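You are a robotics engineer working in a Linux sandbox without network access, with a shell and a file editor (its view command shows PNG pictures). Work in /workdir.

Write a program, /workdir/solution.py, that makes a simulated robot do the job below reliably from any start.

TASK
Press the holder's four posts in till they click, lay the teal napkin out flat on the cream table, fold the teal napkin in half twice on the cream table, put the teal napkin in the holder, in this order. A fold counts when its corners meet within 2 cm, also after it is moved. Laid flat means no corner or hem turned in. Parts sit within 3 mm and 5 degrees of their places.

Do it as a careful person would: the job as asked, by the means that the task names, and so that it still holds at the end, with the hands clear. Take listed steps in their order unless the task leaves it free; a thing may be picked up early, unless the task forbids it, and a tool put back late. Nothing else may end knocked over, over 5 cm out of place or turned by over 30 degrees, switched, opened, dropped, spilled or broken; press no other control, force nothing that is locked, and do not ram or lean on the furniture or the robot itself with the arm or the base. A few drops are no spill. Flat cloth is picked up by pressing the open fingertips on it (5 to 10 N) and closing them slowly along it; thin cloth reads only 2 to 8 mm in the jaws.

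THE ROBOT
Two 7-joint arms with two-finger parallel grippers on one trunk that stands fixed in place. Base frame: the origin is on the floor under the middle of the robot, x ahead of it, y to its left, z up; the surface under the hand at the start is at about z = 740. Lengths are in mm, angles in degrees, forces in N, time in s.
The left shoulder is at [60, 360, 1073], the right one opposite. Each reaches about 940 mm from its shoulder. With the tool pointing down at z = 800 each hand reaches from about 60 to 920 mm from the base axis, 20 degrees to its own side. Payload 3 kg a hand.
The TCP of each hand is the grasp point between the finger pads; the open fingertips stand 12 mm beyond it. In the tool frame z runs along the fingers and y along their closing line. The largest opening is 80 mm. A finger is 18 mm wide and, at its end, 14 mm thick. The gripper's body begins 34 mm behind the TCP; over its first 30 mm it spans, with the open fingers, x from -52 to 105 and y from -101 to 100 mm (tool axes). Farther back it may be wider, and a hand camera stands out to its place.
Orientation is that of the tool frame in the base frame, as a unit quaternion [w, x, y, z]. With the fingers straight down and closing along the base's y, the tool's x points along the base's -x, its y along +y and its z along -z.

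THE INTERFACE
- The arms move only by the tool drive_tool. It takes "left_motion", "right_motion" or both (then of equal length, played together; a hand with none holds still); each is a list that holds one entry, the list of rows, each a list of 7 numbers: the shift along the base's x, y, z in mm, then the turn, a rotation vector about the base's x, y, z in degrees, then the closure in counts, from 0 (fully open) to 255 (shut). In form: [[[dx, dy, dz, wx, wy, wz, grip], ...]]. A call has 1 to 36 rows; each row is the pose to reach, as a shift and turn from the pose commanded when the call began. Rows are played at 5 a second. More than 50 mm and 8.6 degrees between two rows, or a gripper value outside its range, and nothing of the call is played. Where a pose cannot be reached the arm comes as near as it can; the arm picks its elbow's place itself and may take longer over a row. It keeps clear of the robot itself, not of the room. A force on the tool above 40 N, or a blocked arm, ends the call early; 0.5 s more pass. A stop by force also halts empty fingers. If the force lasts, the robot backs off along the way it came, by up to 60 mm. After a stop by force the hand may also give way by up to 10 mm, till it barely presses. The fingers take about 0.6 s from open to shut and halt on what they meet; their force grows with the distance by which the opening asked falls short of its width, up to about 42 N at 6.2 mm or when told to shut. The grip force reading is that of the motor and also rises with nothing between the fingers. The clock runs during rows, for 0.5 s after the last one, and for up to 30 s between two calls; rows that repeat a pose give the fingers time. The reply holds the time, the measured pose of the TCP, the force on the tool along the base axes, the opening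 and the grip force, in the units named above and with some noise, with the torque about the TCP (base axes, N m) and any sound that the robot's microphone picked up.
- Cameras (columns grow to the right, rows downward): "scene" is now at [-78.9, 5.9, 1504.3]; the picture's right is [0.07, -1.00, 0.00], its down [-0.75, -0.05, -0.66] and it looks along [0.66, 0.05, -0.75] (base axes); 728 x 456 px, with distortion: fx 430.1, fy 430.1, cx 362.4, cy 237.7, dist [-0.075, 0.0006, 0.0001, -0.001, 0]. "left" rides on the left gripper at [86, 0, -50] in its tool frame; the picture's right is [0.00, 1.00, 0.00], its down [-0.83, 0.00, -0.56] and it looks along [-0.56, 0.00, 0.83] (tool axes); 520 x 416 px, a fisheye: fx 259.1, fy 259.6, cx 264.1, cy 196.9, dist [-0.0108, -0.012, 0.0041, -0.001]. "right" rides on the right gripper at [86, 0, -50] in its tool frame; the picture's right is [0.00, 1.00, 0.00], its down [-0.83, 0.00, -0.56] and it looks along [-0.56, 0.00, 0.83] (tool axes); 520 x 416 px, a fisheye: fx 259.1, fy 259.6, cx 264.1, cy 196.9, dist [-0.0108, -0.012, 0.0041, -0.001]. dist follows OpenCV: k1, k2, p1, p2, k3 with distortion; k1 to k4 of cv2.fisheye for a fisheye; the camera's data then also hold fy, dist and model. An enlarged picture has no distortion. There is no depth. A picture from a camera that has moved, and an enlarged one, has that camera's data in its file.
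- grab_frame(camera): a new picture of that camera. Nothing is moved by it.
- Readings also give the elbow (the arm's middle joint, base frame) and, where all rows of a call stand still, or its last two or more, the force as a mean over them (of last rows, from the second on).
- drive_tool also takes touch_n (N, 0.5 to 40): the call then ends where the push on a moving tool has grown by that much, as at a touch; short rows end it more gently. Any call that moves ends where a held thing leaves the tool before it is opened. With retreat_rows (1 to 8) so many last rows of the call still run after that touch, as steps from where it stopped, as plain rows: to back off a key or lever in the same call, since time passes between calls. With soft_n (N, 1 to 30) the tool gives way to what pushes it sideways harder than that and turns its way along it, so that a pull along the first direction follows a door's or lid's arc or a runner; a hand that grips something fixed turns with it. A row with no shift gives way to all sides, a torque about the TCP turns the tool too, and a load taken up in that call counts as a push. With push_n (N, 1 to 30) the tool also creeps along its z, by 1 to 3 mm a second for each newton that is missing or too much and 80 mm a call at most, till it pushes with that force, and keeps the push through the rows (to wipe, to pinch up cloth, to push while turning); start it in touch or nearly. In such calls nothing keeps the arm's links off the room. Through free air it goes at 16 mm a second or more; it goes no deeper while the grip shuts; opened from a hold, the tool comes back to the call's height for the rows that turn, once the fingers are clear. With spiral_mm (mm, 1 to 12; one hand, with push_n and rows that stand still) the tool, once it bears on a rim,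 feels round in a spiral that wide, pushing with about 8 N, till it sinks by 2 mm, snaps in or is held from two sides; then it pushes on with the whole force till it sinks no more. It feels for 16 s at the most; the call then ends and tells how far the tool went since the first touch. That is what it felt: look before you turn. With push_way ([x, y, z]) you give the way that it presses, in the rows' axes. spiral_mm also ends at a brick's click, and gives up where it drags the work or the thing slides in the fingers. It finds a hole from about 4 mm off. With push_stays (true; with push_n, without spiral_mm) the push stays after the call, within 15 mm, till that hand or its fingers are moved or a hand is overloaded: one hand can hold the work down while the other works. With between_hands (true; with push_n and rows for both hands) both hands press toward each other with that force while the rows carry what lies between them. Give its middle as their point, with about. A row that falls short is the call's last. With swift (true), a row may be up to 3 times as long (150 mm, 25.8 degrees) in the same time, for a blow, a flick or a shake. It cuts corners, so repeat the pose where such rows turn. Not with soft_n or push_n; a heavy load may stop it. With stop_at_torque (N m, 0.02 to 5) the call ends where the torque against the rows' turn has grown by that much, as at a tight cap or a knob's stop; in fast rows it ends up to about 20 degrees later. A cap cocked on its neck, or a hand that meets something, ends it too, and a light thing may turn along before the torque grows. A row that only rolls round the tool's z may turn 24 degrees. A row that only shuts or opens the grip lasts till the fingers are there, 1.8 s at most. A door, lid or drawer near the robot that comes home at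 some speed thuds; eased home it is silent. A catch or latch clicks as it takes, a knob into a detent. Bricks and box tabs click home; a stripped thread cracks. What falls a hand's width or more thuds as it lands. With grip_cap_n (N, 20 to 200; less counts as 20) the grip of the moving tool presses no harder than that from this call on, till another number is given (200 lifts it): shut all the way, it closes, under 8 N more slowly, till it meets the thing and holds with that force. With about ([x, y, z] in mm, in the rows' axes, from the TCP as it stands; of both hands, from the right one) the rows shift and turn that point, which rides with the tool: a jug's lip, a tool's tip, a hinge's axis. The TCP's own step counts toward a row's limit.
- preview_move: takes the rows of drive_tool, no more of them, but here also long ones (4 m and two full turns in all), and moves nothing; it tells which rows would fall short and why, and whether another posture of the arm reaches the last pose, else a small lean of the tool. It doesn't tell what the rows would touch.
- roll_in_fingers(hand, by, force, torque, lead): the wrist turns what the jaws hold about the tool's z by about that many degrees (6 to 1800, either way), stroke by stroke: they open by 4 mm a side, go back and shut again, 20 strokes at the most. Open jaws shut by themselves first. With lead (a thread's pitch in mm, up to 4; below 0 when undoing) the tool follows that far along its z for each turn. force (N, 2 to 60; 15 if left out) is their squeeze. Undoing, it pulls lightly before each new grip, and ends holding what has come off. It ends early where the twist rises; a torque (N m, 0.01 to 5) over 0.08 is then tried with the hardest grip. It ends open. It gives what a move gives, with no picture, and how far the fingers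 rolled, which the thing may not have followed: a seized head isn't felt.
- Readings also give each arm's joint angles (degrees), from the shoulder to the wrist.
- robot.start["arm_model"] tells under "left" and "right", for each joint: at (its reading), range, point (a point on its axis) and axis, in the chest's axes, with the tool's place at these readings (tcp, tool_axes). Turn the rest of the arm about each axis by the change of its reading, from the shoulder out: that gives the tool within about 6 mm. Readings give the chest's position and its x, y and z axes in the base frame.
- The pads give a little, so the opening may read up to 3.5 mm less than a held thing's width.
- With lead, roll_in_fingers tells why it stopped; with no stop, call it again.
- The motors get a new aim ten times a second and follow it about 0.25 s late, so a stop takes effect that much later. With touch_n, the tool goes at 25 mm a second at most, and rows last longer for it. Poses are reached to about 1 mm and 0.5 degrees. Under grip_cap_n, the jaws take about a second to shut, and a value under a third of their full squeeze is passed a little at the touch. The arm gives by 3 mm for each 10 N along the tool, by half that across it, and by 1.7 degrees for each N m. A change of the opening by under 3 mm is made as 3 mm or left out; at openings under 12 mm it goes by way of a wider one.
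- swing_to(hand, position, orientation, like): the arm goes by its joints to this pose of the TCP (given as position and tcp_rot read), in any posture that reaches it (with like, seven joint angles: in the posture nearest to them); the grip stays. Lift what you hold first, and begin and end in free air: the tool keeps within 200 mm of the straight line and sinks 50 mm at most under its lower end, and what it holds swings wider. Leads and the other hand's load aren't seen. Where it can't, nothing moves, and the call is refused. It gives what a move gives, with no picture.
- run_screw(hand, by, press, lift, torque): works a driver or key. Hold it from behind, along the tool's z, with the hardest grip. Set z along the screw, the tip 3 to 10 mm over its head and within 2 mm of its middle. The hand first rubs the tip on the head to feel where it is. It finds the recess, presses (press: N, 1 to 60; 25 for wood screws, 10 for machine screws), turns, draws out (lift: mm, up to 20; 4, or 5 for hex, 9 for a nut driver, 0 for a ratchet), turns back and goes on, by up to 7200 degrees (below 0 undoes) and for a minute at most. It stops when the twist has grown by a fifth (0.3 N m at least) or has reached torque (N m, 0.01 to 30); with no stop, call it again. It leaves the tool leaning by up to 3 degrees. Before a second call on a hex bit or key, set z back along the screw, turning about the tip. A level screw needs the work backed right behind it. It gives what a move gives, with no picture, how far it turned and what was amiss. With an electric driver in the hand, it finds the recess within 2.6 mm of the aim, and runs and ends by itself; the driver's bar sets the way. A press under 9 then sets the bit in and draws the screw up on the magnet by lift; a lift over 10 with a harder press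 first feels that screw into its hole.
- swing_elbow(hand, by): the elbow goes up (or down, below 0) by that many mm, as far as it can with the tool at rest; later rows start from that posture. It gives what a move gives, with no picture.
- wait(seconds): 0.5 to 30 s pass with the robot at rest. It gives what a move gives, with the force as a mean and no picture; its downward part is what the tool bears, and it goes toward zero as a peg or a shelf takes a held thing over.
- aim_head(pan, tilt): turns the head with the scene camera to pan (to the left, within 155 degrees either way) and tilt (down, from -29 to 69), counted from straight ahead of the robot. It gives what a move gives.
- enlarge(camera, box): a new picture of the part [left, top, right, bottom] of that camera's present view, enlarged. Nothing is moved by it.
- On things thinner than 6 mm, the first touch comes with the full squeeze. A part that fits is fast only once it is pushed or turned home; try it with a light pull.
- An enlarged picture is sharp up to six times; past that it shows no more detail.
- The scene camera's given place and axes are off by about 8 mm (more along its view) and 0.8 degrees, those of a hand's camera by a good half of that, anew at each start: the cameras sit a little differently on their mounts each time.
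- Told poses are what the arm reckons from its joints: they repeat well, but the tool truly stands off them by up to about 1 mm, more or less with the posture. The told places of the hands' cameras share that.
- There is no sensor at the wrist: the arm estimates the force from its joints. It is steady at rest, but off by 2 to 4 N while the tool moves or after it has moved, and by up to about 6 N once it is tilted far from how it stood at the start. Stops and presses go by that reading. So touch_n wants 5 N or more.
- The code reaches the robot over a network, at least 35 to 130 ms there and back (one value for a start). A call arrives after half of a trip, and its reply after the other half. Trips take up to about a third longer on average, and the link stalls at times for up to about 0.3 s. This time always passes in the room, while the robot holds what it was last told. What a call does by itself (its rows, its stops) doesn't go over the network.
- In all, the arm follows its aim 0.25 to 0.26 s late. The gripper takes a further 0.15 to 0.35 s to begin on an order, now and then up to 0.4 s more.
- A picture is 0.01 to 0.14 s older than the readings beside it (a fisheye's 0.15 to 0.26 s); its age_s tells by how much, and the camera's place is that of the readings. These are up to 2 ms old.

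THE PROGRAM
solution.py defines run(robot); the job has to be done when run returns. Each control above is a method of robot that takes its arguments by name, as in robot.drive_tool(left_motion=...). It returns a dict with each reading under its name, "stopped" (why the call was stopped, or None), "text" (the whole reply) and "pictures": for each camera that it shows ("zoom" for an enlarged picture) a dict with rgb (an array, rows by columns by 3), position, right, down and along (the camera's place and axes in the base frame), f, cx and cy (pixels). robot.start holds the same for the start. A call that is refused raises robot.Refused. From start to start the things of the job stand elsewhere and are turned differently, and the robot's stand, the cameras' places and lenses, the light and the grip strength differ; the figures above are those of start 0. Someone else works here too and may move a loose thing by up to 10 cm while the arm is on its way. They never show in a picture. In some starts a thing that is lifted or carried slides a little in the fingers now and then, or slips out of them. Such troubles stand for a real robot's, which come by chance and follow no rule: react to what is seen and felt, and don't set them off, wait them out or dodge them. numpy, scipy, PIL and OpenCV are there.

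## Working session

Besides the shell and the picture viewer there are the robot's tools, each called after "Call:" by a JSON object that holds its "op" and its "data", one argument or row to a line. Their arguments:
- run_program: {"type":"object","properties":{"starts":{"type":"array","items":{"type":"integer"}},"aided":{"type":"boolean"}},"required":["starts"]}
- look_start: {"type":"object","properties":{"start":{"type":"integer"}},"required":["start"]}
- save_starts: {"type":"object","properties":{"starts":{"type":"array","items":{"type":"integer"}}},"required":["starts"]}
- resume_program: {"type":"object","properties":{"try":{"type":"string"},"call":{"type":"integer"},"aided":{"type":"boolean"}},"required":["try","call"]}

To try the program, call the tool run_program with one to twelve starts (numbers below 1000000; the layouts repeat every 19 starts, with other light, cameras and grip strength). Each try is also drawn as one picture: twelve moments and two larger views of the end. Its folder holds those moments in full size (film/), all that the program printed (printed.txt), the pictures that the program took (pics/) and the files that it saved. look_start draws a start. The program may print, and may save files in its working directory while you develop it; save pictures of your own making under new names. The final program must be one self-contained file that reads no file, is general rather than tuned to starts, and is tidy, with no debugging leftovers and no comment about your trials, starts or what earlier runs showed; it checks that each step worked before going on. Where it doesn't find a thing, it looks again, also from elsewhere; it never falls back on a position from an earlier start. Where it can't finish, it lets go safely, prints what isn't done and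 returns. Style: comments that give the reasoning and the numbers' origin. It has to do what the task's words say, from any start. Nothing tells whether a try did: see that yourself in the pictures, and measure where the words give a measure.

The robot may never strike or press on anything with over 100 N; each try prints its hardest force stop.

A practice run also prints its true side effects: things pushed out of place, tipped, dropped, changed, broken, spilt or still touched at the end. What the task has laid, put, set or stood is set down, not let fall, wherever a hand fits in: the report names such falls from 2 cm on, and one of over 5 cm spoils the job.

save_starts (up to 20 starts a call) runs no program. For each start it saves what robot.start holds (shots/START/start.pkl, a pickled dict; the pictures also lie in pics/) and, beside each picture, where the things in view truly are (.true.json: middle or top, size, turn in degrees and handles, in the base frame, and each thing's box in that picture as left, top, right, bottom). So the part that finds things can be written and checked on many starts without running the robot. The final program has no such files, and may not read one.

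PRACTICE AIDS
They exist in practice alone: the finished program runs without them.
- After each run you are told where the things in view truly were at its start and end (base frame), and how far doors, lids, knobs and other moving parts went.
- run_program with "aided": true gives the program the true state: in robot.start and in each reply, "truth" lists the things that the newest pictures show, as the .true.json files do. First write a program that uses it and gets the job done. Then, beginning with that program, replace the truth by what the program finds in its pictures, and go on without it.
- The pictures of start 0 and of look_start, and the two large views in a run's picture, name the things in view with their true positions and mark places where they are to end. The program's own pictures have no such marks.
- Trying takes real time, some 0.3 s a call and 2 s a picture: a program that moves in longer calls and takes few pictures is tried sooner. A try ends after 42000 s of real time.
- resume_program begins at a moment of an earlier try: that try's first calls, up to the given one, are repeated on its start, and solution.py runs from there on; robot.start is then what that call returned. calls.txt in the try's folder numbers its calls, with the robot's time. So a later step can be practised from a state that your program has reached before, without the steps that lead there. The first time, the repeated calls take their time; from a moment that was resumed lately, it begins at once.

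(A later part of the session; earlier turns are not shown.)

```bash
cd /workdir; sed -n 261,470p src/d_posts.py | cut -c1-200; cat src/build.py
```

```text
    def uncover(self, places=None, margin=0.0):
        """Takes the napkin away if it lies at any of those places, or wherever it lies; up to twice for each post."""
        if self.uncovered == 2:
            return False
        self.room.park()
        outline = Outline(self.room.look_from(HEAD_AIMS[0]), self.room.cream["scene"], self.room.table, TABLE_Z + 10)
        if not outline.found or places is not None and max(map(outline.depth, places)) < -margin:
            return False
        self.uncovered += 1
        Hands(self.room).heap_aside(outline, [] if places is None else places)
        self.rig.wait(4)    # a post may be rolling off it
        self.room.refind_block()
        return True

    def take_loose(self, hole):
        """Takes the post that was stood for the other hand, or seeks one that has fallen or been moved."""
        stood, self.stood, self.offset = self.stood, None, None
        if stood is not None:
            return self.take_upright(stood, TABLE_Z, hole)
        room = self.room
        self.rig.wait(6)    # a fallen post rolls on for some seconds
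        room.refind_holder()
        room.refind_block()
        found = self.seek()
        if found is None:   # it is not on the table, so it may have dropped back into its seat
            self.loose, self.searches = False, self.searches + 1
            if self.searches > 2:
                raise Trouble("a post that fell is not to be found")
            self.doubt_seats()
            return None
        _, lying, post, level = found
        if lying and self.uncover(placed(rectangle(POST_LENGTH, 30.0), post), 10.0):
            return None
        return self.take_lying(post, level) if lying else self.take_upright(post, level, hole)

    def push_down(self, hand, force):
        """Pushes straight down with shut jaws till the hand sinks no more, and returns the TCP's height."""
        for _ in range(5):
            self.rig.set_jaws([hand], 0.0, rest=4, push_n=force, push_way=STRAIGHT_DOWN)
            log("  push", force, self.rig.pose(hand), self.rig.force(hand), "t", self.rig.now["time_s"])  # DEV
            if self.rig.force(hand)[2] > 0.8 * force:
                break
        return self.rig.pose(hand).p[2]

    def peck(self, hand, pose):
        """Sets the held post down at that pose, lets it sink if it will, and returns the TCP's height.

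        Rubbing it along, or pressing for long, would swivel it in the jaws.
        """
        over = pose.moved(3 * UP)
        self.rig.follow({hand: [self.rig.pose(hand).at_height(over.p[2] + PECK), over]}, speed=40, rest=1)
        self.room.settle(hand, over)
        aim = over.p[2]
        for step in (3 + PECK, 2.5, 2.5):
            self.rig.go({hand: self.rig.pose(hand).moved(-step * UP)}, speed=15)
            aim -= step
            if self.rig.pose(hand).p[2] - aim > 0.8 * PECK:
                break
        log("  peck", pose, self.rig.pose(hand).p, self.rig.force(hand), "t", self.rig.now["time_s"])  # DEV
        return self.rig.pose(hand).p[2]

    def bear(self, hand, pose):
        """Lowers the held post onto what it should just touch at that pose, and returns the TCP's height.

        It feels its way from 30 mm up, since the post may have slid down in the fingers.
        """
        self.rig.go({hand: pose.moved(30 * UP)}, rest=1)
        for _ in range(3):
            if not self.rig.go({hand: pose.moved(5 * UP)}, touch_n=7)["stopped"]:
                break
            level = self.rig.pose(hand).p[2]
            if self.peck(hand, pose.at_height(level)) > level - ENTERED:    # else the touch was a false one
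                return self.rig.pose(hand).p[2]
        return self.peck(hand, pose)

    def stand(self, hand):
        """Stands the held post on open table and leaves it."""
        spot = self.room.open_spot(80.0)
        pose = self.pose_over(hand, spot, TABLE_Z, self.rig.pose(hand).tilt) or self.pose_over(hand, spot, TABLE_Z)
        self.room.travel(hand, pose.moved(30 * UP))
        if self.room.holds_post(hand):
            self.bear(hand, pose)
            self.stood = spot
        self.room.let_go_post(hand)

    def aim(self, hand, pose):
        """The pose that has the held post's foot at the mouth of the hole near that pose, or None."""
        for _ in range(2):      # the second look is from straight above it, as at the block
            hole = self.sight_hole(hand, pose)
            if hole is None:
                return None
            pose = Pose(at(hole, pose.p[2]), pose.yaw, pose.lean)
        offset, turned = self.offset, self.crosswise(hand, pose)
        if offset is None:
            # The camera's error turns with the hand, so a second look from a quarter turn away shows it.
            other = turned and self.sight_hole(hand, turned)
            swing = np.array([placed(np.eye(2), (0, 0, p.yaw)).T for p in (pose, turned or pose)])
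            offset = np.zeros(2) if other is None else np.linalg.solve(swing[0] - swing[1], other - hole)
        log("  aim", hand, hole, offset, self.offset is None, [t for t in devtruth(self.rig, "beech post") if t[0][2] > 800], self.rig.pose(hand))  # DEV
        return Pose(at(placed(offset, (*hole, pose.yaw)), pose.p[2]), pose.yaw, pose.lean)

    def set_in(self, hand, pose):
        """Feels for the hole round that pose; True once the foot has gone in."""
        rim = self.bear(hand, pose)
        if rim < pose.p[2] - ENTERED:
            return True
        for spot in PECKS:
            if self.clicked() or not self.room.holds_post(hand):
                break
            if self.peck(hand, Pose(at(placed(spot, (*pose.p[:2], pose.yaw)), rim), pose.yaw, pose.lean)) < rim - ENTERED:
                return True
        return False

    def clicked(self):
        """Whether a catch has been heard to take since the last post was seated."""
        return self.rig.clicks > self.clicks

    def press_home(self, hand):
        """Presses the post that has entered a hole till it clicks."""
        for _ in range(3):
            if self.clicked() or not self.room.holds_post(hand):
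                return
            self.push_down(hand, 12)    # down to the catch
            grip = self.rig.pose(hand)
            if self.clicked():
                return
            # The hard push goes on the ball: in a grip the post would jam, as the arm gives sideways.
            home = Pose(at(grip.p, POST_FOOT_Z + POST_LENGTH + TIP), grip.yaw)
            self.rig.set_jaws([hand], POST_JAWS, rows=3)
            self.rig.follow({hand: [grip.at_height(home.p[2] + 16), home.moved(16 * UP)]}, speed=100)
            self.rig.set_jaws([hand], 0.0)
            self.rig.go({hand: home.moved(-3 * UP)}, touch_n=7)
            if self.rig.pose(hand).p[2] > home.p[2] - 2:    # else there is no post under the fingers
                self.push_down(hand, 30)
            self.rig.go({hand: home.moved(16 * UP)}, speed=100)
            if not self.clicked():      # it is wedged aslant
                self.rig.set_jaws([hand], POST_JAWS)
                self.rig.go({hand: grip}, touch_n=8)
                self.regrip_crosswise(hand, self.rig.pose(hand))

    def insert(self, hand, hole):
        """Presses the held post into that hole; True once it has clicked."""
        self.clicks = self.rig.clicks
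        for _ in range(2):
            pose = self.pose_over(hand, placed(HOLES[hole], self.room.holder), HOLDER_Z, self.rig.pose(hand).tilt)
            if pose is None or not self.room.holds_post(hand):
                return False
            pose = self.aim(hand, pose)
            if pose is None:
                self.room.refind_holder()
                continue
            if self.room.holds_post(hand) and self.set_in(hand, pose):
                self.press_home(hand)
            if self.clicked():
                self.room.let_go_post(hand)
                self.room.seated.add(hole)
                self.fumbles = self.uncovered = 0
            else:
                self.lift(hand)
            break
        return self.clicked()

    def reached_by(self, hand, hole, tilt=0.0):
        place = placed(HOLES[hole], self.room.holder)
        return all(self.pose_over(hand, place, HOLDER_Z + lift, t, spare=5.0) for lift in (0, 60) for t in (0.0, tilt))

    def draw_near(self, empty):
        """Slides the holder over open table to where the left hand reaches the most of those holes."""
        room = self.room
        room.park()
        chart, bare = room.bare_table()
        turn = (0, 0, room.holder[2])
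        outline = Chart((0, 0), 200.0, chart.step).mask(placed(rectangle(HOLDER_SIDE, HOLDER_SIDE), turn))
        places = np.vstack([room.holder[:2], chart.grid(0)[ndimage.binary_erosion(bare, outline)][:, :2]])
        beyond = sum(np.linalg.norm(places + hole - SHOULDER["left"][:2], axis=1) > 735 for hole in placed(HOLES[empty], turn))
        best = np.argmin(1000 * beyond + np.linalg.norm(places - room.holder[:2], axis=1))
        if best:
            room.slide_holder(np.r_[places[best], room.holder[2]], 25, 45)

    def next_hole(self):
        """The farthest empty hole within reach. Only the left hand reaches the block, so it saves a change of hands."""
        room = self.room
        for hands in (HANDS[:1], HANDS, HANDS, HANDS):
            empty = sorted(set(range(4)) - room.seated, key=lambda k: -dist(placed(HOLES[k], room.holder), SHOULDER["left"][:2]))
            for hand, hole in itertools.product(hands, empty):
                if self.reached_by(hand, hole):
                    return hole
            if len(hands) == 2:     # 620 mm from the shoulder, every hole lies within the 765 that a hand reaches upright
                room.slide_holder(np.r_[within_reach("right", room.holder, 620.0), room.holder[2]], 20, 20)
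            elif room.seated and not self.loose:
                self.draw_near(empty)
        raise Trouble("a hole of the holder is out of reach")

    def run(self):
        self.uncover(placed(SEATS, self.room.block), POST_RADIUS)
        for _ in range(28):     # a post takes one round, two if it changes hands, more if it slips
            hole = self.next_hole()
            hand = self.take_loose(hole) if self.loose else self.take_from_block()
            if hand is None:
                continue
            self.loose = not (self.reached_by(hand, hole, self.rig.pose(hand).tilt) and self.insert(hand, hole))
            if len(self.room.seated) == 4:
                self.room.in_block = []
                return
            if self.loose and self.room.holds_post(hand):
                self.stand(hand)
            if not self.loose and hand == "right":
                self.room.park([hand])
        raise Trouble("a post was lost or would not go in")
import sys,glob,re
# usage: build.py main_file [final]
parts=sorted(glob.glob('/workdir/src/[a-y]_*.py'))+[f'/workdir/src/{sys.argv[1]}']
final='final' in sys.argv
if not final: parts.insert(-1,'/workdir/src/zdev.py')
out=[]
for p in parts:
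    t=open(p).read()
    if final:
        t=re.sub(r'(?ms)^[ ]*# DEV<\n.*?^[ ]*# DEV>\n','',t)
        t=''.join(l for l in t.splitlines(True) if '# DEV' not in l)
    out.append(t.strip('\n')+'\n')
if not final:
    cap=[a[4:] for a in sys.argv if a.startswith('cap=')] or ['1e9']
    out.append('''_run=run
def run(robot):
    global CAP; CAP=%s
    try: _run(robot)
    except SystemError: log('CAP')
    finally: pickle.dump(SAVED,open('seen.pkl','wb'))
'''%cap[0])
st=[a[6:] for a in sys.argv if a.startswith('state=')]
if st:
    import base64; out.append('STATE=%r\n'%base64.b64encode(open(f'/workdir/runs/{st[0]}/state.pkl','rb').read()))
src='\n\n'.join(out)
src=re.sub(r'\n{4,}','\n\n\n',src)
compile(src,'solution.py','exec')
open('/workdir/solution.py','w').write(src)
print(len(src.splitlines()),'lines')
```

```bash
cd /workdir; cat /tmp/flow.py; cat /tmp/m1.py | head -40; ls mock.py src/mock.py 2>/dev/null; grep -n "quarter_share" -r src/*.py /tmp/*.py | cut -c1-120
```

```text
import sys,glob,re
for r in sorted(glob.glob(f'/workdir/runs/{sys.argv[1]}_*'),key=lambda r:int(r.split('start')[1])):
    out=[]
    for l in open(r+'/log.txt'):
        l=l.rstrip()
        if l.startswith('posts done'): out.append('P%d'%float(l.split()[-1]))
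        elif l.startswith(' move'): out.append({'tip':'1','tips':'2','hem':'H'}[l.split()[1]]+('+' if l.split()[2]=='1' else ''))
        elif l.startswith(' scrape'): out.append('sc')
        elif l.startswith(' turn'): out.append('tu')
        elif l.startswith('  no glide'): out.append('NOGLIDE')
        elif l.startswith('  lost'): out.append('LOST')
        elif l.startswith('  no '): out.append(l.split()[1].upper()+'?')
        elif 'stop:' in l and ('above' in l or 'blocked' in l or 'over 40' in l): out.append('!')
        elif l.startswith('SEE'): t=l.split()[-1]
        elif l.startswith('FLAT'): out.append('FLAT'+t)
        elif l.startswith('  #fold_first'):
            import numpy as np
            C=np.array(eval(l[l.index('[['):])); D=np.linalg.norm(C[:,None]-C,axis=2)+999*np.eye(4); out.append('F1=%d'%D.min(1).max())
        elif l.startswith('  #fold_second'): out.append('F2='+l.split()[2])
        elif l.startswith('  #loaded'): out.append('L='+l.split()[2])
        elif l.startswith('  #'): out.append(l.split()[0][1:]+'='+l.split()[2])
        elif l.startswith(' misfit'): out.append('(m%s)'%l.split()[1])
    print(r.split('start')[1],' '.join(out),'t',t)
o=n.lay_flat(); n.fold_first(o)
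rb.cloth=(np.r_[n.spot,35],372,182); o=n.see(); print(n.strip_misfit(o))
m.true_layers=lambda n,p: np.array([p+[2,-2],p]); n.is_loaded=lambda o:True; T=n.take; n.take=lambda p,q=None:T(p)
print(n.fold_and_load(o))
src/e_shape.py:85:    def quarter_share(self, place, out):
src/g_napkin.py:181:            log("  quarter", k, round(outline.quarter_share(tip.place, out), 2))  # DEV
src/g_napkin.py:182:            return outline.quarter_share(tip.place, out) > WHOLE and self.is_pointed(tip.place, out,
/tmp/sol_dev.py:1574:    def quarter_share(self, place, out):
/tmp/sol_dev.py:2329:            log("  quarter", k, round(outline.quarter_share(tip.place, out), 2))  # DEV
/tmp/sol_dev.py:2330:            return outline.quarter_share(tip.place, out) > WHOLE and self.is_pointed(tip.place, out
```

```bash
cd /workdir; cat mock.py | head -70
```

```text
cat: mock.py: No such file or directory
```

```bash
cd /workdir; ls /tmp/mock.py; cat /tmp/mock.py | cut -c1-220
```

```text
/tmp/mock.py
# smoke test: kinematic robot, flat picture of a scripted napkin
import sys,os,pickle,types,numpy as np
from scipy.spatial.transform import Rotation as R
os.makedirs('/tmp/mock',exist_ok=True); os.chdir('/tmp/mock'); open('log.txt','w')
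m=types.ModuleType('s'); exec(compile(open('/workdir/solution.py').read(),'/workdir/solution.py','exec'),m.__dict__)
D=pickle.load(open('/workdir/runs/101_start11/seen.pkl','rb')); import glob
S=pickle.load(open(sorted(glob.glob('/workdir/shots/*/start.pkl'))[0],'rb'))
class Robot:
    class Refused(Exception): pass
    def __init__(s): s.start=S; s.n={k:v for k,v in S.items() if k not in('pictures','truth')}; s.cloth=(np.array([620,80,3.]),372,372)
    def rep(s,**k): s.n['time_s']+=1; return dict(s.n,stopped=None,text='',**k)
    def put(s,h,p,r): x,y,z,w=r.as_quat(); s.n[h+'_position']=list(p); s.n[h+'_tcp_rot']=[w,x,y,z]
    def rot(s,h): w,x,y,z=s.n[h+'_tcp_rot']; return R.from_quat([x,y,z,w])
    def drive_tool(s,**k):
        for h in m.HANDS:
            if h+'_motion' in k:
                rows=np.array(k[h+'_motion'][0]); assert len(rows)<=36
                d=np.diff(np.vstack([np.zeros(7),rows]),axis=0); f=3 if k.get('swift') else 1; assert np.linalg.norm(d[:,:3],axis=1).max()<=50*f and np.linalg.norm(d[:,3:6],axis=1).max()<9.5*f,d
                r=rows[-1]; s.put(h,np.array(s.n[h+'_position'])+r[:3],R.from_rotvec(r[3:6],degrees=True)*s.rot(h)); s.n[h+'_width']=max(2.5,80*(1-r[6]/255)); s.n[h+'_wrist_force']=[0,0,k.get('push_n',0)]
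        return s.rep()
    def swing_to(s,hand,position,orientation,like): w,x,y,z=orientation; s.put(hand,position,R.from_quat([x,y,z,w])); return s.rep()
    def preview_move(s,**k): assert all(len(v[0])<=36 for v in k.values()); return dict(text='')
    def wait(s,seconds): return s.rep()
    def swing_elbow(s,hand,by): return s.rep()
    def aim_head(s,pan,tilt): s.n['head pan, tilt']=[pan,tilt]; return s.rep()
    def draw(s,p):
        v=m.View(p); H,W=p['rgb'].shape[:2]; uv=np.dstack(np.meshgrid(np.arange(W),np.arange(H))).reshape(-1,2)
        pose,L,Wd=s.cloth; o=m.own_places(v.on_level(uv,742),pose)+[L/2,Wd/2]; ins=(o>0).all(1)&(o<[L,Wd]).all(1); im=np.tile(np.array([200,190,165],np.uint8),(H*W,1))
        im[ins]=(165,180,175); im[ins&(o%93<84).all(1)]=(40,120,125); return dict(p,rgb=im.reshape(H,W,3))
    def grab_frame(s,camera):
        p=dict(S['pictures'][camera])
        if camera!='scene':
            M=s.rot(camera).as_matrix(); p.update(position=s.n[camera+'_position']+M@[86,0,-50],right=M@[0,1,0],down=M@[-.83,0,-.56],along=M@[-.56,0,.83])
        return s.rep(pictures={camera:s.draw(p)})
    def enlarge(s,camera,box):
        p=dict(S['pictures']['scene']); k=1.8; p.update(f=p['f']*k,fy=p['fy']*k); return s.rep(pictures={'zoom':s.draw(p)})
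rb=Robot(); room=m.Room(rb); st=pickle.load(open('/workdir/runs/093_start30/state.pkl','rb')); st.pop('mount'); st.pop('cream'); room.__dict__.update(st)
room.cream={c:m.tints(types.SimpleNamespace(rgb=np.full((9,9,3),[200,190,165],np.uint8)))[4,4] for c in('scene','left','right')}
room.slide_holder=lambda goal,*a: setattr(room,'holder',np.array(goal,float)); room.refind_block=room.refind_holder=lambda *a:None
n=m.Napkin(room)
exec(open(sys.argv[1]).read() if len(sys.argv)>1 else '''
o=n.see()
for want in ("hem","tips","tip","flip"):
    print(want,any(n.spread(o,want,p,-w if want=="flip" else w) for _,g,p,w in n.moves(o) if g==want.replace("flip","hem")))
n.hands.pinches=dict(n.hands.pinches); n.rig.set_jaws(m.HANDS,0); n.hands.let_go()
n.hands.heap_aside(n.see(),[])
m.POINTED,P=10,m.POINTED; n.open_corner(o.corners()[0][0].place,o.corners()[0][1]); m.POINTED=P
o=n.lay_flat(); n.fold_first(o)
rb.cloth=(np.r_[n.spot,30],372,192); o=n.see(); print(n.strip_misfit(o)); n.fold_second(o)
rb.cloth=(np.r_[n.spot-78*m.heading(30),30],188,192); o=n.see(); print(n.square_misfit(o)); print(n.put_in_holder(o))
''')
```

```bash
cd /workdir; mkdir -p bak/c24; cp src/[a-h]_*.py src/zdev.py bak/c24/; cd src; PYTHONPATH=/tmp python3 - <<'E'
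from ed import F
import re
F('e_shape.py').rep('''    def quarter_share(self, place, out):
        """The least share of a cell among the four at a corner."""
        places = placed(list(itertools.product((-45, -130), repeat=2)), (*place, angle_of(out) - 45))
''','''    def quarter_share(self, corner):
        """The least share of a cell among the four at the corner of that number."""
        tip, out = self.corners()[corner]
        places = placed(list(itertools.product((-45, -130), repeat=2)), (*tip.place, angle_of(out) - 45))
''').save()
f=F('g_napkin.py')
f.rep('''            log("  quarter", k, round(outline.quarter_share(tip.place, out), 2))  # DEV
            return outline.quarter_share(tip.place, out) > WHOLE and self.is_pointed(tip.place, out, brush)
''','''            whole = outline.quarter_share(k) > WHOLE
            log("  quarter", k, round(outline.quarter_share(k), 2))  # DEV
            return (whole or brush) and self.is_pointed(tip.place, out, brush) and (whole or self.see().quarter_share(k) > WHOLE)
''')
f.rep('''            if found[1] < POINTED:
                return True
''','''            if found[1] < POINTED:
                return True
            way[0] = way[0].moved(at(-np.clip(found[1] - 60, 0, 60) / 2 * out, 0))      # a flap is half as long as it is wide
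''')
f.rep('def see(self, tag="", level','def see(self, level')
f.rep('keep(room, tag, view); log("SEE"','tag = __import__("sys")._getframe(1).f_code.co_name; keep(room, tag, view); log("SEE"')
f.rep('self.see("fold_second", away=())','self.see(away=())').rep('self.see("loaded", HOLDER_Z + 4)','self.see(HOLDER_Z + 4)')
f.rep('''        for _ in range(40):
''','''        while self.rig.now["time_s"] < PATIENCE:
''')
f.rep('''        for _ in range(6):
            self.clear_lane()''','''        while self.rig.now["time_s"] < PATIENCE:
            self.clear_lane()''')
f.rep('''NEAREST_X = 310.0 ''','''PATIENCE = 5400.0       # seconds; laying flat and folding take about ten minutes, so this allows for eight attempts
NEAREST_X = 310.0 ''')
f.save()
t=open('g_napkin.py').read(); t=re.sub(r'self\.see\("\w+"\)','self.see()',t); open('g_napkin.py','w').write(t)
t=open('a_core.py').read()
t='''"""Presses four posts into the napkin holder, lays the napkin flat, folds it twice and puts it in the holder.

The head's camera finds the things, and a hand's camera looks again before each grip. The holder is slid aside
to make room for the napkin, and back at the end. A post counts as home when its click is heard, and a fold as
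made when its corners are seen to meet; a napkin that fails a check is laid out and folded anew.
"""

'''+t
open('a_core.py','w').write(t)
E
grep -n "see(" g_napkin.py | cut -c1-140; cd ..; python3 src/build.py z0.py cap=2200
cat > /tmp/m1.py <<'E'
o=n.lay_flat(); n.fold_first(o)
rb.cloth=(np.r_[n.spot,35],372,182); o=n.see(); print('halved',n.is_halved(o))
m.MEET=1e9; T=n.take; n.take=lambda p,q=None:T(p); m.corner_spread=lambda *a:5.0; m.Napkin.is_quartered=staticmethod(lambda o,f:True)
print(n.fold_and_load(o))
rb.cloth=(np.r_[n.room.holder[:2],30],186,186); print('loaded',n.is_loaded(n.see()))
rb.cloth=(np.array([620,80,3.]),372,372); n.clear_lane(); m.WHOLE=2; m.POINTED=10; print(n.mend(n.see(),[True,False,False,False]))
m.POINTED=100; print(n.mend(n.see(),[True,False,False,False]))
E
time python3 /tmp/mock.py /tmp/m1.py; grep -cE "match|corner" /tmp/mock/log.txt; grep -E "match" /tmp/mock/log.txt
```

```text
58:    def see(self, level=TABLE_Z + 2, away=HANDS):
151:            return self.see()
185:            return (whole or brush) and self.is_pointed(tip.place, out, brush) and (whole or self.see().quarter_share(k) > WHOLE)
202:        return outline and self.see()
208:            outline = self.see()
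213:                outline = mended or self.see()
221:                outline, narrow = self.turn(outline, way) or self.see(), 0
506:        outline = self.see(away=())
527:                outline = self.see()
533:            if self.fold_second(self.see()):
535:                outline = self.see(HOLDER_Z + 4)
538:            outline = self.see()
547:            outline = self.see()
2851 lines
halved True
False
loaded True
None
None
16
  match left 3 true None
  match right 3 true None
  match left 5 true None
  match right 5 true None
  match scene 5 true None
  match left 5 true None
real	0m9.293s
user	0m16.353s
sys	0m0.587s
```

Call:
{"op": "run_program", "data": {
  "starts": [127,130,136,137,138,139,140,141,142,143,144,145],
  "aided": true
}}

```text
start 127: the program ran to its end; ended at 1175 s after 742 calls; force stops 0; side effects: none; picture: runs/162_start127/film.png
truly, at the start (base frame, mm): napkin holder middle [694.0, -195.0, 749.0], turned -16.0 degrees; beech post middle [601.0, 320.0, 778.0], turned -79.0 degrees; beech post middle [650.0, 330.0, 779.0], turned -79.0 degrees; beech post middle [699.0, 339.0, 778.0], turned -79.0 degrees; beech post middle [748.0, 349.0, 778.0], turned -79.0 degrees; teal napkin middle [655.0, 217.0, 766.0], its own corners [[589.0, 202.0, 741.0], [706.0, 115.0, 753.0], [639.0, 191.0, 812.0], [574.0, 306.0, 779.0]], 16% lying open; cream table top [770.0, 20.0, 740.0], turned -90.0 degrees; holder top [694.0, -195.0, 758.0], turned -16.0 degrees; drilled block middle [674.0, 335.0, 749.0], turned -79.0 degrees
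truly, at the end (base frame, mm): napkin holder middle [688.0, -192.0, 749.0], turned -12.0 degrees; beech post middle [662.0, -311.0, 779.0], turned -64.0 degrees; beech post middle [807.0, -217.0, 779.0], turned 121.0 degrees; beech post middle [713.0, -72.0, 779.0], turned -127.0 degrees; beech post middle [568.0, -166.0, 779.0], turned -131.0 degrees; teal napkin middle [690.0, -183.0, 761.0], its own corners [[633.0, -76.0, 759.0], [634.0, -80.0, 766.0], [635.0, -65.0, 762.0], [635.0, -68.0, 759.0]], 26% lying open; cream table top [770.0, 20.0, 740.0], turned -90.0 degrees; holder top [688.0, -192.0, 758.0], turned -12.0 degrees
truly, parts that move: drink can ring pull turns from 0 (shut) to 100 (open) degrees: -0 at the start, -0 to -0 on the way, -0 at the end

start 130: the program ran to its end; ended at 2202 s after 1264 calls; force stops 0; side effects: none; picture: runs/162_start130/film.png
truly, at the start (base frame, mm): napkin holder middle [546.0, -122.0, 749.0], turned -94.0 degrees; beech post middle [317.0, 365.0, 778.0], turned -98.0 degrees; beech post middle [366.0, 359.0, 778.0], turned -98.0 degrees; beech post middle [416.0, 352.0, 778.0], turned -98.0 degrees; beech post middle [466.0, 345.0, 778.0], turned -98.0 degrees; teal napkin middle [467.0, 211.0, 762.0], its own corners [[387.0, 223.0, 741.0], [462.0, 109.0, 742.0], [444.0, 224.0, 805.0], [435.0, 329.0, 744.0]], 18% lying open; cream table top [570.0, 20.0, 740.0], turned -90.0 degrees; holder top [546.0, -122.0, 758.0], turned -94.0 degrees; drilled block middle [391.0, 355.0, 749.0], turned -98.0 degrees
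truly, at the end (base frame, mm): napkin holder middle [748.0, -332.0, 749.0], turned -90.0 degrees; beech post middle [870.0, -332.0, 779.0], turned 168.0 degrees; beech post middle [626.0, -332.0, 779.0], turned -139.0 degrees; beech post middle [748.0, -210.0, 779.0], turned -123.0 degrees; beech post middle [748.0, -454.0, 779.0], turned -138.0 degrees; teal napkin middle [605.0, 83.0, 742.0], its own corners [[420.0, 272.0, 743.0], [421.0, -103.0, 741.0], [783.0, -104.0, 741.0], [782.0, 258.0, 753.0]], 97% lying open; cream table top [570.0, 20.0, 740.0], turned -90.0 degrees; holder top [748.0, -332.0, 758.0], turned -90.0 degrees; drink can ring pull middle [503.0, -623.0, 1024.0], turned to -0.0 degrees (shut 0.0, open 100.0); drink can middle [498.0, -620.0, 968.0], turned -120.0 degrees
truly, parts that move: drink can ring pull turns from 0 (shut) to 100 (open) degrees: -0 at the start, -0 to -0 on the way, -0 at the end

start 136: the program ran to its end; ended at 2200 s after 1268 calls; force stops 0; side effects: nh napkin is still touched; picture: runs/162_start136/film.png
truly, at the start (base frame, mm): napkin holder middle [489.0, -147.0, 749.0], turned 110.0 degrees; beech post middle [389.0, 413.0, 778.0], turned -105.0 degrees; beech post middle [437.0, 400.0, 778.0], turned -105.0 degrees; beech post middle [486.0, 388.0, 778.0], turned -105.0 degrees; beech post middle [534.0, 375.0, 778.0], turned -105.0 degrees; teal napkin middle [570.0, 210.0, 763.0], its own corners [[502.0, 184.0, 741.0], [620.0, 111.0, 742.0], [523.0, 213.0, 777.0], [482.0, 322.0, 741.0]], 18% lying open; cream table top [620.0, 70.0, 740.0], turned -90.0 degrees; holder top [489.0, -147.0, 758.0], turned 110.0 degrees; drilled block middle [462.0, 394.0, 749.0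], turned -105.0 degrees
truly, at the end (base frame, mm): napkin holder middle [749.0, -284.0, 749.0], turned 90.0 degrees; beech post middle [749.0, -406.0, 779.0], turned -165.0 degrees; beech post middle [749.0, -162.0, 779.0], turned -156.0 degrees; beech post middle [627.0, -284.0, 779.0], turned -169.0 degrees; teal napkin middle [608.0, 119.0, 742.0], its own corners [[790.0, -71.0, 741.0], [781.0, 293.0, 755.0], [426.0, 266.0, 740.0], [439.0, -10.0, 740.0]], 92% lying open; cream table top [620.0, 70.0, 740.0], turned -90.0 degrees; holder top [749.0, -284.0, 758.0], turned 90.0 degrees; drilled block middle [462.0, 395.0, 749.0], turned -105.0 degrees
truly, parts that move: drink can ring pull turns from 0 (shut) to 100 (open) degrees: -0 at the start, -0 to -0 on the way, -0 at the end

start 137: the program ran to its end; ended at 1991 s after 1190 calls; force stops 1, the hardest at 40 N; side effects: none; picture: runs/162_start137/film.png
truly, at the start (base frame, mm): napkin holder middle [570.0, -197.0, 749.0], turned -166.0 degrees; beech post middle [466.0, 343.0, 778.0], turned -87.0 degrees; beech post middle [516.0, 346.0, 778.0], turned -87.0 degrees; beech post middle [566.0, 348.0, 778.0], turned -87.0 degrees; beech post middle [616.0, 350.0, 778.0], turned -87.0 degrees; teal napkin middle [587.0, 186.0, 760.0], its own corners [[524.0, 158.0, 748.0], [614.0, 77.0, 743.0], [570.0, 203.0, 796.0], [543.0, 314.0, 743.0]], 19% lying open; cream table top [670.0, 20.0, 740.0], turned -90.0 degrees; holder top [570.0, -197.0, 758.0], turned -166.0 degrees; drilled block middle [541.0, 347.0, 749.0], turned -87.0 degrees
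truly, at the end (base frame, mm): napkin holder middle [569.0, -196.0, 749.0], turned -165.0 degrees; beech post middle [687.0, -164.0, 779.0], turned -131.0 degrees; beech post middle [601.0, -314.0, 779.0], turned 127.0 degrees; beech post middle [538.0, -78.0, 779.0], turned -131.0 degrees; beech post middle [452.0, -228.0, 779.0], turned -144.0 degrees; teal napkin middle [574.0, -189.0, 762.0], its own corners [[469.0, -115.0, 759.0], [474.0, -130.0, 759.0], [474.0, -118.0, 764.0], [468.0, -119.0, 762.0]], 26% lying open; cream table top [670.0, 20.0, 740.0], turned -90.0 degrees; holder top [569.0, -196.0, 758.0], turned -165.0 degrees; drink can ring pull middle [603.0, -623.0, 1024.0], turned to -0.0 degrees (shut 0.0, open 100.0); drink can middle [598.0, -620.0, 968.0], turned -120.0 degrees
truly, parts that move: drink can ring pull turns from 0 (shut) to 100 (open) degrees: -0 at the start, -0 to -0 on the way, -0 at the end

start 138: the program ran to its end; ended at 838 s after 528 calls; force stops 0; side effects: none; picture: runs/162_start138/film.png
truly, at the start (base frame, mm): napkin holder middle [602.0, -278.0, 749.0], turned 7.0 degrees; beech post middle [330.0, 329.0, 778.0], turned -54.0 degrees; beech post middle [370.0, 358.0, 778.0], turned -54.0 degrees; beech post middle [411.0, 387.0, 778.0], turned -54.0 degrees; beech post middle [452.0, 416.0, 778.0], turned -54.0 degrees; teal napkin middle [506.0, 132.0, 764.0], its own corners [[424.0, 162.0, 741.0], [468.0, 17.0, 742.0], [467.0, 158.0, 798.0], [530.0, 254.0, 741.0]], 18% lying open; cream table top [620.0, 20.0, 740.0], turned -90.0 degrees; holder top [602.0, -278.0, 758.0], turned 7.0 degrees; drilled block middle [391.0, 373.0, 749.0], turned -54.0 degrees
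truly, at the end (base frame, mm): napkin holder middle [605.0, -271.0, 749.0], turned 10.0 degrees; beech post middle [485.0, -292.0, 779.0], turned -160.0 degrees; beech post middle [725.0, -251.0, 779.0], turned -140.0 degrees; beech post middle [625.0, -392.0, 779.0], turned -153.0 degrees; beech post middle [585.0, -151.0, 779.0], turned -151.0 degrees; teal napkin middle [604.0, -266.0, 761.0], its own corners [[499.0, -186.0, 759.0], [499.0, -195.0, 760.0], [514.0, -186.0, 764.0], [514.0, -190.0, 759.0]], 27% lying open; cream table top [620.0, 20.0, 740.0], turned -90.0 degrees; holder top [605.0, -271.0, 758.0], turned 10.0 degrees; drink can ring pull middle [553.0, -623.0, 1024.0], turned to -0.0 degrees (shut 0.0, open 100.0); drink can middle [548.0, -620.0, 968.0], turned -120.0 degrees
truly, parts that move: drink can ring pull turns from 0 (shut) to 100 (open) degrees: -0 at the start, -0 to -0 on the way, -0 at the end

start 139: the program ran to its end; ended at 1466 s after 891 calls; force stops 0; side effects: none; picture: runs/162_start139/film.png
truly, at the start (base frame, mm): napkin holder middle [557.0, -117.0, 749.0], turned -16.0 degrees; beech post middle [490.0, 439.0, 778.0], turned -82.0 degrees; beech post middle [540.0, 446.0, 778.0], turned -82.0 degrees; beech post middle [589.0, 453.0, 778.0], turned -82.0 degrees; beech post middle [639.0, 460.0, 778.0], turned -82.0 degrees; teal napkin middle [541.0, 257.0, 763.0], its own corners [[476.0, 239.0, 741.0], [591.0, 160.0, 742.0], [516.0, 258.0, 796.0], [446.0, 345.0, 741.0]], 18% lying open; cream table top [670.0, 70.0, 740.0], turned -90.0 degrees; holder top [557.0, -117.0, 758.0], turned -16.0 degrees; drilled block middle [565.0, 449.0, 749.0], turned -82.0 degrees
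truly, at the end (base frame, mm): napkin holder middle [557.0, -120.0, 749.0], turned -14.0 degrees; beech post middle [676.0, -149.0, 779.0], turned -126.0 degrees; beech post middle [439.0, -92.0, 779.0], turned -137.0 degrees; beech post middle [586.0, -2.0, 779.0], turned -116.0 degrees; beech post middle [528.0, -239.0, 779.0], turned -132.0 degrees; teal napkin middle [555.0, -116.0, 760.0], its own corners [[499.0, -10.0, 764.0], [495.0, -9.0, 759.0], [498.0, 0.0, 759.0], [493.0, -8.0, 766.0]], 27% lying open; cream table top [670.0, 70.0, 740.0], turned -90.0 degrees; holder top [557.0, -120.0, 758.0], turned -14.0 degrees; drink can ring pull middle [603.0, -573.0, 1024.0], turned to -0.0 degrees (shut 0.0, open 100.0); drink can middle [598.0, -570.0, 968.0], turned -120.0 degrees
truly, parts that move: drink can ring pull turns from 0 (shut) to 100 (open) degrees: -0 at the start, -0 to -0 on the way, -0 at the end

start 140: the program ran to its end; ended at 2200 s after 1208 calls; force stops 0; side effects: none; picture: runs/162_start140/film.png
truly, at the start (base frame, mm): napkin holder middle [490.0, -12.0, 749.0], turned 87.0 degrees; beech post middle [468.0, 519.0, 778.0], turned -102.0 degrees; beech post middle [517.0, 509.0, 778.0], turned -102.0 degrees; beech post middle [566.0, 498.0, 778.0], turned -102.0 degrees; beech post middle [614.0, 488.0, 778.0], turned -102.0 degrees; teal napkin middle [484.0, 291.0, 764.0], its own corners [[411.0, 277.0, 741.0], [541.0, 198.0, 746.0], [450.0, 296.0, 812.0], [418.0, 423.0, 741.0]], 18% lying open; cream table top [570.0, 120.0, 740.0], turned -90.0 degrees; holder top [490.0, -12.0, 758.0], turned 87.0 degrees; drilled block middle [541.0, 504.0, 749.0], turned -102.0 degrees
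truly, at the end (base frame, mm): napkin holder middle [750.0, -233.0, 749.0], turned 96.0 degrees; beech post middle [628.0, -245.0, 779.0], turned -143.0 degrees; beech post middle [737.0, -112.0, 779.0], turned -122.0 degrees; beech post middle [762.0, -354.0, 779.0], turned -130.0 degrees; beech post middle [871.0, -220.0, 779.0], turned -115.0 degrees; teal napkin middle [608.0, 175.0, 742.0], its own corners [[414.0, -4.0, 742.0], [436.0, 350.0, 757.0], [801.0, 355.0, 741.0], [787.0, -15.0, 741.0]], 96% lying open; cream table top [570.0, 120.0, 740.0], turned -90.0 degrees; holder top [750.0, -233.0, 758.0], turned 96.0 degrees; drilled block middle [541.0, 505.0, 749.0], turned -102.0 degrees
truly, parts that move: drink can ring pull turns from 0 (shut) to 100 (open) degrees: -0 at the start, -0 to -0 on the way, -0 at the end

start 141: the program ran to its end; ended at 948 s after 609 calls; force stops 1, the hardest at 51 N; side effects: none; picture: runs/162_start141/film.png
truly, at the start (base frame, mm): napkin holder middle [662.0, -166.0, 749.0], turned -159.0 degrees; beech post middle [471.0, 411.0, 778.0], turned -111.0 degrees; beech post middle [518.0, 393.0, 778.0], turned -111.0 degrees; beech post middle [564.0, 375.0, 778.0], turned -111.0 degrees; beech post middle [611.0, 357.0, 778.0], turned -111.0 degrees; teal napkin middle [540.0, 145.0, 761.0], its own corners [[470.0, 153.0, 741.0], [574.0, 43.0, 742.0], [544.0, 207.0, 798.0], [519.0, 263.0, 742.0]], 16% lying open; cream table top [670.0, 20.0, 740.0], turned -90.0 degrees; holder top [662.0, -166.0, 758.0], turned -159.0 degrees; drilled block middle [541.0, 384.0, 749.0], turned -111.0 degrees
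truly, at the end (base frame, mm): napkin holder middle [664.0, -168.0, 749.0], turned -160.0 degrees; beech post middle [705.0, -283.0, 779.0], turned 143.0 degrees; beech post middle [778.0, -127.0, 779.0], turned -121.0 degrees; beech post middle [622.0, -53.0, 779.0], turned -127.0 degrees; beech post middle [549.0, -209.0, 779.0], turned -140.0 degrees; teal napkin middle [664.0, -164.0, 760.0], its own corners [[555.0, -106.0, 764.0], [553.0, -116.0, 759.0], [549.0, -105.0, 760.0], [549.0, -107.0, 761.0]], 26% lying open; cream table top [670.0, 20.0, 740.0], turned -90.0 degrees; holder top [664.0, -168.0, 758.0], turned -160.0 degrees; drink can ring pull middle [603.0, -623.0, 1024.0], turned to -0.0 degrees (shut 0.0, open 100.0); drink can middle [598.0, -620.0, 968.0], turned -120.0 degrees
truly, parts that move: drink can ring pull turns from 0 (shut) to 100 (open) degrees: -0 at the start, -0 to -0 on the way, -0 at the end

start 142: the program ran to its end; ended at 1257 s after 771 calls; force stops 0; side effects: none; picture: runs/162_start142/film.png
truly, at the start (base frame, mm): napkin holder middle [627.0, -216.0, 749.0], turned -7.0 degrees; beech post middle [588.0, 363.0, 778.0], turned -69.0 degrees; beech post middle [634.0, 382.0, 778.0], turned -69.0 degrees; beech post middle [681.0, 400.0, 778.0], turned -69.0 degrees; beech post middle [727.0, 418.0, 778.0], turned -69.0 degrees; teal napkin middle [584.0, 126.0, 763.0], its own corners [[520.0, 113.0, 741.0], [644.0, 35.0, 742.0], [511.0, 170.0, 769.0], [506.0, 239.0, 741.0]], 17% lying open; cream table top [670.0, 20.0, 740.0], turned -90.0 degrees; holder top [627.0, -216.0, 758.0], turned -7.0 degrees; drilled block middle [658.0, 391.0, 749.0], turned -69.0 degrees
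truly, at the end (base frame, mm): napkin holder middle [620.0, -214.0, 749.0], turned -3.0 degrees; beech post middle [614.0, -336.0, 779.0], turned -132.0 degrees; beech post middle [742.0, -220.0, 779.0], turned -2.0 degrees; beech post middle [498.0, -208.0, 779.0], turned -124.0 degrees; beech post middle [626.0, -92.0, 779.0], turned -162.0 degrees; teal napkin middle [621.0, -211.0, 761.0], its own corners [[539.0, -118.0, 759.0], [536.0, -125.0, 765.0], [535.0, -116.0, 760.0], [535.0, -117.0, 760.0]], 26% lying open; cream table top [670.0, 20.0, 740.0], turned -90.0 degrees; holder top [620.0, -214.0, 758.0], turned -3.0 degrees; drink can ring pull middle [603.0, -623.0, 1024.0], turned to -0.0 degrees (shut 0.0, open 100.0); drink can middle [598.0, -620.0, 968.0], turned -120.0 degrees
truly, parts that move: drink can ring pull turns from 0 (shut) to 100 (open) degrees: -0 at the start, -0 to -0 on the way, -0 at the end

start 143: the program ran to its end; ended at 1266 s after 752 calls; force stops 0; side effects: none; picture: runs/162_start143/film.png
truly, at the start (base frame, mm): napkin holder middle [660.0, -147.0, 749.0], turned -4.0 degrees; beech post middle [491.0, 335.0, 778.0], turned -82.0 degrees; beech post middle [541.0, 342.0, 778.0], turned -82.0 degrees; beech post middle [590.0, 350.0, 778.0], turned -82.0 degrees; beech post middle [640.0, 357.0, 778.0], turned -82.0 degrees; teal napkin middle [615.0, 203.0, 764.0], its own corners [[531.0, 192.0, 741.0], [639.0, 83.0, 742.0], [626.0, 292.0, 747.0], [586.0, 328.0, 741.0]], 18% lying open; cream table top [670.0, 20.0, 740.0], turned -90.0 degrees; holder top [660.0, -147.0, 758.0], turned -4.0 degrees; drilled block middle [565.0, 346.0, 749.0], turned -82.0 degrees
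truly, at the end (base frame, mm): napkin holder middle [664.0, -140.0, 749.0], turned 1.0 degrees; beech post middle [665.0, -262.0, 779.0], turned -126.0 degrees; beech post middle [786.0, -138.0, 779.0], turned -114.0 degrees; beech post middle [542.0, -141.0, 779.0], turned -131.0 degrees; beech post middle [662.0, -18.0, 779.0], turned -117.0 degrees; teal napkin middle [666.0, -139.0, 761.0], its own corners [[574.0, -49.0, 761.0], [576.0, -50.0, 762.0], [580.0, -50.0, 763.0], [580.0, -56.0, 759.0]], 25% lying open; cream table top [670.0, 20.0, 740.0], turned -90.0 degrees; holder top [664.0, -140.0, 758.0], turned 1.0 degrees; drink can ring pull middle [603.0, -623.0, 1024.0], turned to -0.0 degrees (shut 0.0, open 100.0); drink can middle [598.0, -620.0, 968.0], turned -120.0 degrees
truly, parts that move: drink can ring pull turns from 0 (shut) to 100 (open) degrees: -0 at the start, -0 to -0 on the way, -0 at the end

start 144: the program ran to its end; ended at 2033 s after 1148 calls; force stops 0; side effects: none; picture: runs/162_start144/film.png
truly, at the start (base frame, mm): napkin holder middle [669.0, -214.0, 749.0], turned -94.0 degrees; beech post middle [608.0, 372.0, 778.0], turned -101.0 degrees; beech post middle [657.0, 362.0, 778.0], turned -101.0 degrees; beech post middle [706.0, 352.0, 778.0], turned -101.0 degrees; beech post middle [755.0, 342.0, 778.0], turned -101.0 degrees; teal napkin middle [649.0, 181.0, 763.0], its own corners [[565.0, 176.0, 741.0], [666.0, 65.0, 741.0], [644.0, 150.0, 794.0], [603.0, 307.0, 741.0]], 20% lying open; cream table top [770.0, 20.0, 740.0], turned -90.0 degrees; holder top [669.0, -214.0, 758.0], turned -94.0 degrees; drilled block middle [682.0, 357.0, 749.0], turned -101.0 degrees
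truly, at the end (base frame, mm): napkin holder middle [665.0, -212.0, 749.0], turned -92.0 degrees; beech post middle [661.0, -334.0, 779.0], turned 117.0 degrees; beech post middle [787.0, -217.0, 779.0], turned 123.0 degrees; beech post middle [543.0, -208.0, 779.0], turned -136.0 degrees; beech post middle [670.0, -90.0, 779.0], turned -123.0 degrees; teal napkin middle [670.0, -205.0, 762.0], its own corners [[580.0, -108.0, 763.0], [589.0, -113.0, 759.0], [590.0, -111.0, 759.0], [595.0, -115.0, 767.0]], 26% lying open; cream table top [770.0, 20.0, 740.0], turned -90.0 degrees; holder top [665.0, -212.0, 758.0], turned -92.0 degrees
truly, parts that move: drink can ring pull turns from 0 (shut) to 100 (open) degrees: -0 at the start, -0 to -0 on the way, -0 at the end

start 145: the program ran to its end; ended at 2200 s after 1302 calls; force stops 1, the hardest at 41 N; side effects: nh napkin is still touched; picture: runs/162_start145/film.png
truly, at the start (base frame, mm): napkin holder middle [530.0, -86.0, 749.0], turned 89.0 degrees; beech post middle [510.0, 451.0, 778.0], turned -116.0 degrees; beech post middle [555.0, 429.0, 778.0], turned -116.0 degrees; beech post middle [600.0, 407.0, 778.0], turned -116.0 degrees; beech post middle [645.0, 386.0, 778.0], turned -116.0 degrees; teal napkin middle [564.0, 234.0, 761.0], its own corners [[481.0, 232.0, 764.0], [567.0, 115.0, 742.0], [587.0, 325.0, 754.0], [542.0, 364.0, 741.0]], 21% lying open; cream table top [620.0, 70.0, 740.0], turned -90.0 degrees; holder top [530.0, -86.0, 758.0], turned 89.0 degrees; drilled block middle [578.0, 418.0, 749.0], turned -116.0 degrees
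truly, at the end (base frame, mm): napkin holder middle [747.0, -282.0, 749.0], turned 88.0 degrees; beech post middle [625.0, -278.0, 779.0], turned -131.0 degrees; beech post middle [750.0, -160.0, 779.0], turned -125.0 degrees; beech post middle [743.0, -404.0, 779.0], turned -140.0 degrees; teal napkin middle [389.0, 141.0, 733.0], its own corners [[565.0, -32.0, 741.0], [553.0, 327.0, 750.0], [271.0, 316.0, 664.0], [270.0, -49.0, 678.0]], 81% lying open; cream table top [620.0, 70.0, 740.0], turned -90.0 degrees; holder top [747.0, -282.0, 758.0], turned 88.0 degrees; drilled block middle [577.0, 418.0, 749.0], turned -116.0 degrees
truly, parts that move: drink can ring pull turns from 0 (shut) to 100 (open) degrees: -0 at the start, -0 to -0 on the way, -0 at the end
```

```bash
cd /workdir; sed -i "s|        elif l.startswith(' misfit')|        elif l.startswith('  match'): out.append('(m%s/%s)'%(l.split()[2],l.split()[4]))\n        elif l.startswith(' misfit')|" /tmp/flow.py; python3 /tmp/flow.py 162
```

```text
127 P394 1 H+ 2 tu tu sc tu sc H tu sc FLAT918 F1=14 (m17/15) (m11/11) F2=15 (m17/15) L=16 (m15/16) end=16 t 1119
130 P242 1 2+ 2 2+ H tu sc tu sc 2 H+ sc tu sc 2+ sc tu sc 2+ LOST 2+ 2 2+ 2 H+ H FLAT1786 F1=17 (m18/17) (m12/14) 2+ 2 2+ H t 2185
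136 P232 1 2 2+ 2 LOST 2 2+ sc H tu sc FLAT826 F1=10 (m11/10) (m9/9) 2+ 2 tu sc H+ tu sc FLAT1357 F1=20 (m14/14) (m18/20) 2+ 2 2+ 2 2+ 2 tu sc H+ sc tu sc H t 2165
137 P335 1 2 2+ 2+ 2 H+ FLAT752 F1=23 (m19/23) H+ H sc tu sc H FLAT1155 F1=11 (m15/11) (m11/10) F2=14 (m21/14) L=14 1 1 2+ 2 H+ 2 2+ tu H FLAT1743 F1=16 (m16/16) (m12/13) F2=19 (m11/19) L=17 (m2/17) end=16 t 1932
138 P308 1 2 H+ tu sc FLAT612 F1=13 (m8/9) (m11/13) F2=16 (m9/16) L=18 (m15/18) end=18 t 785
139 P236 1 2 H+ tu sc FLAT538 F1=21 (m23/22) H+ 2 tu sc H tu sc H sc H FLAT1204 F1=9 (m10/9) (m12/7) F2=10 (m12/10) L=12 (m12/12) end=12 t 1410
140 P187 2 2 2 2 2+ H H+ tu NOGLIDE H STROKE? tu sc H STROKE? tu sc FLAT1033 F1=32 (m6/8) (m44/32) H+ 2 H+ H+ 2 2+ 2 2+ 2 2+ 2 tu sc 2 H+ STROKE? tu sc H tu sc H+ t 2192
141 P316 1 2 2+ sc tu sc H FLAT748 F1=12 (m12/12) (m6/7) F2=14 (m12/14) L=12 (m9/12) end=12 t 918
142 P318 1 2 2+ H sc H FLAT753 F1=21 (m2/5) (m20/21) H+ 2 H+ FLAT1008 F1=10 (m7/7) (m9/10) F2=11 (m9/11) L=10 (m9/10) end=10 t 1202
143 P231 1 2 2+ 2 2+ 2 2 2+ 2 tu H+ 2 tu 2+ H FLAT1042 F1=11 (m10/11) (m8/9) F2=17 (m7/17) L=10 (m2/10) end=9 t 1229
144 P338 1 2+ 2 tu H+ FLAT663 F1=25 (m28/25) 1 H+ 2+ 2+ 2 2+ 2 2+ 2 2+ 2 2+ sc tu sc H 2+ H sc tu sc FLAT1814 F1=11 (m4/3) (m7/11) F2=15 (m16/15) L=17 (m18/17) end=17 t 1979
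145 P217 1 2+ 1 2 2+ H tu sc H tu sc FLAT852 F1=20 (m10/4) (m15/20) F2=33 (m28/33) L=33 1 2 2+ sc H tu sc H FLAT1502 F1=25 (m23/24) 2 tu sc H H tu sc H sc H+ tu sc t 2176
```

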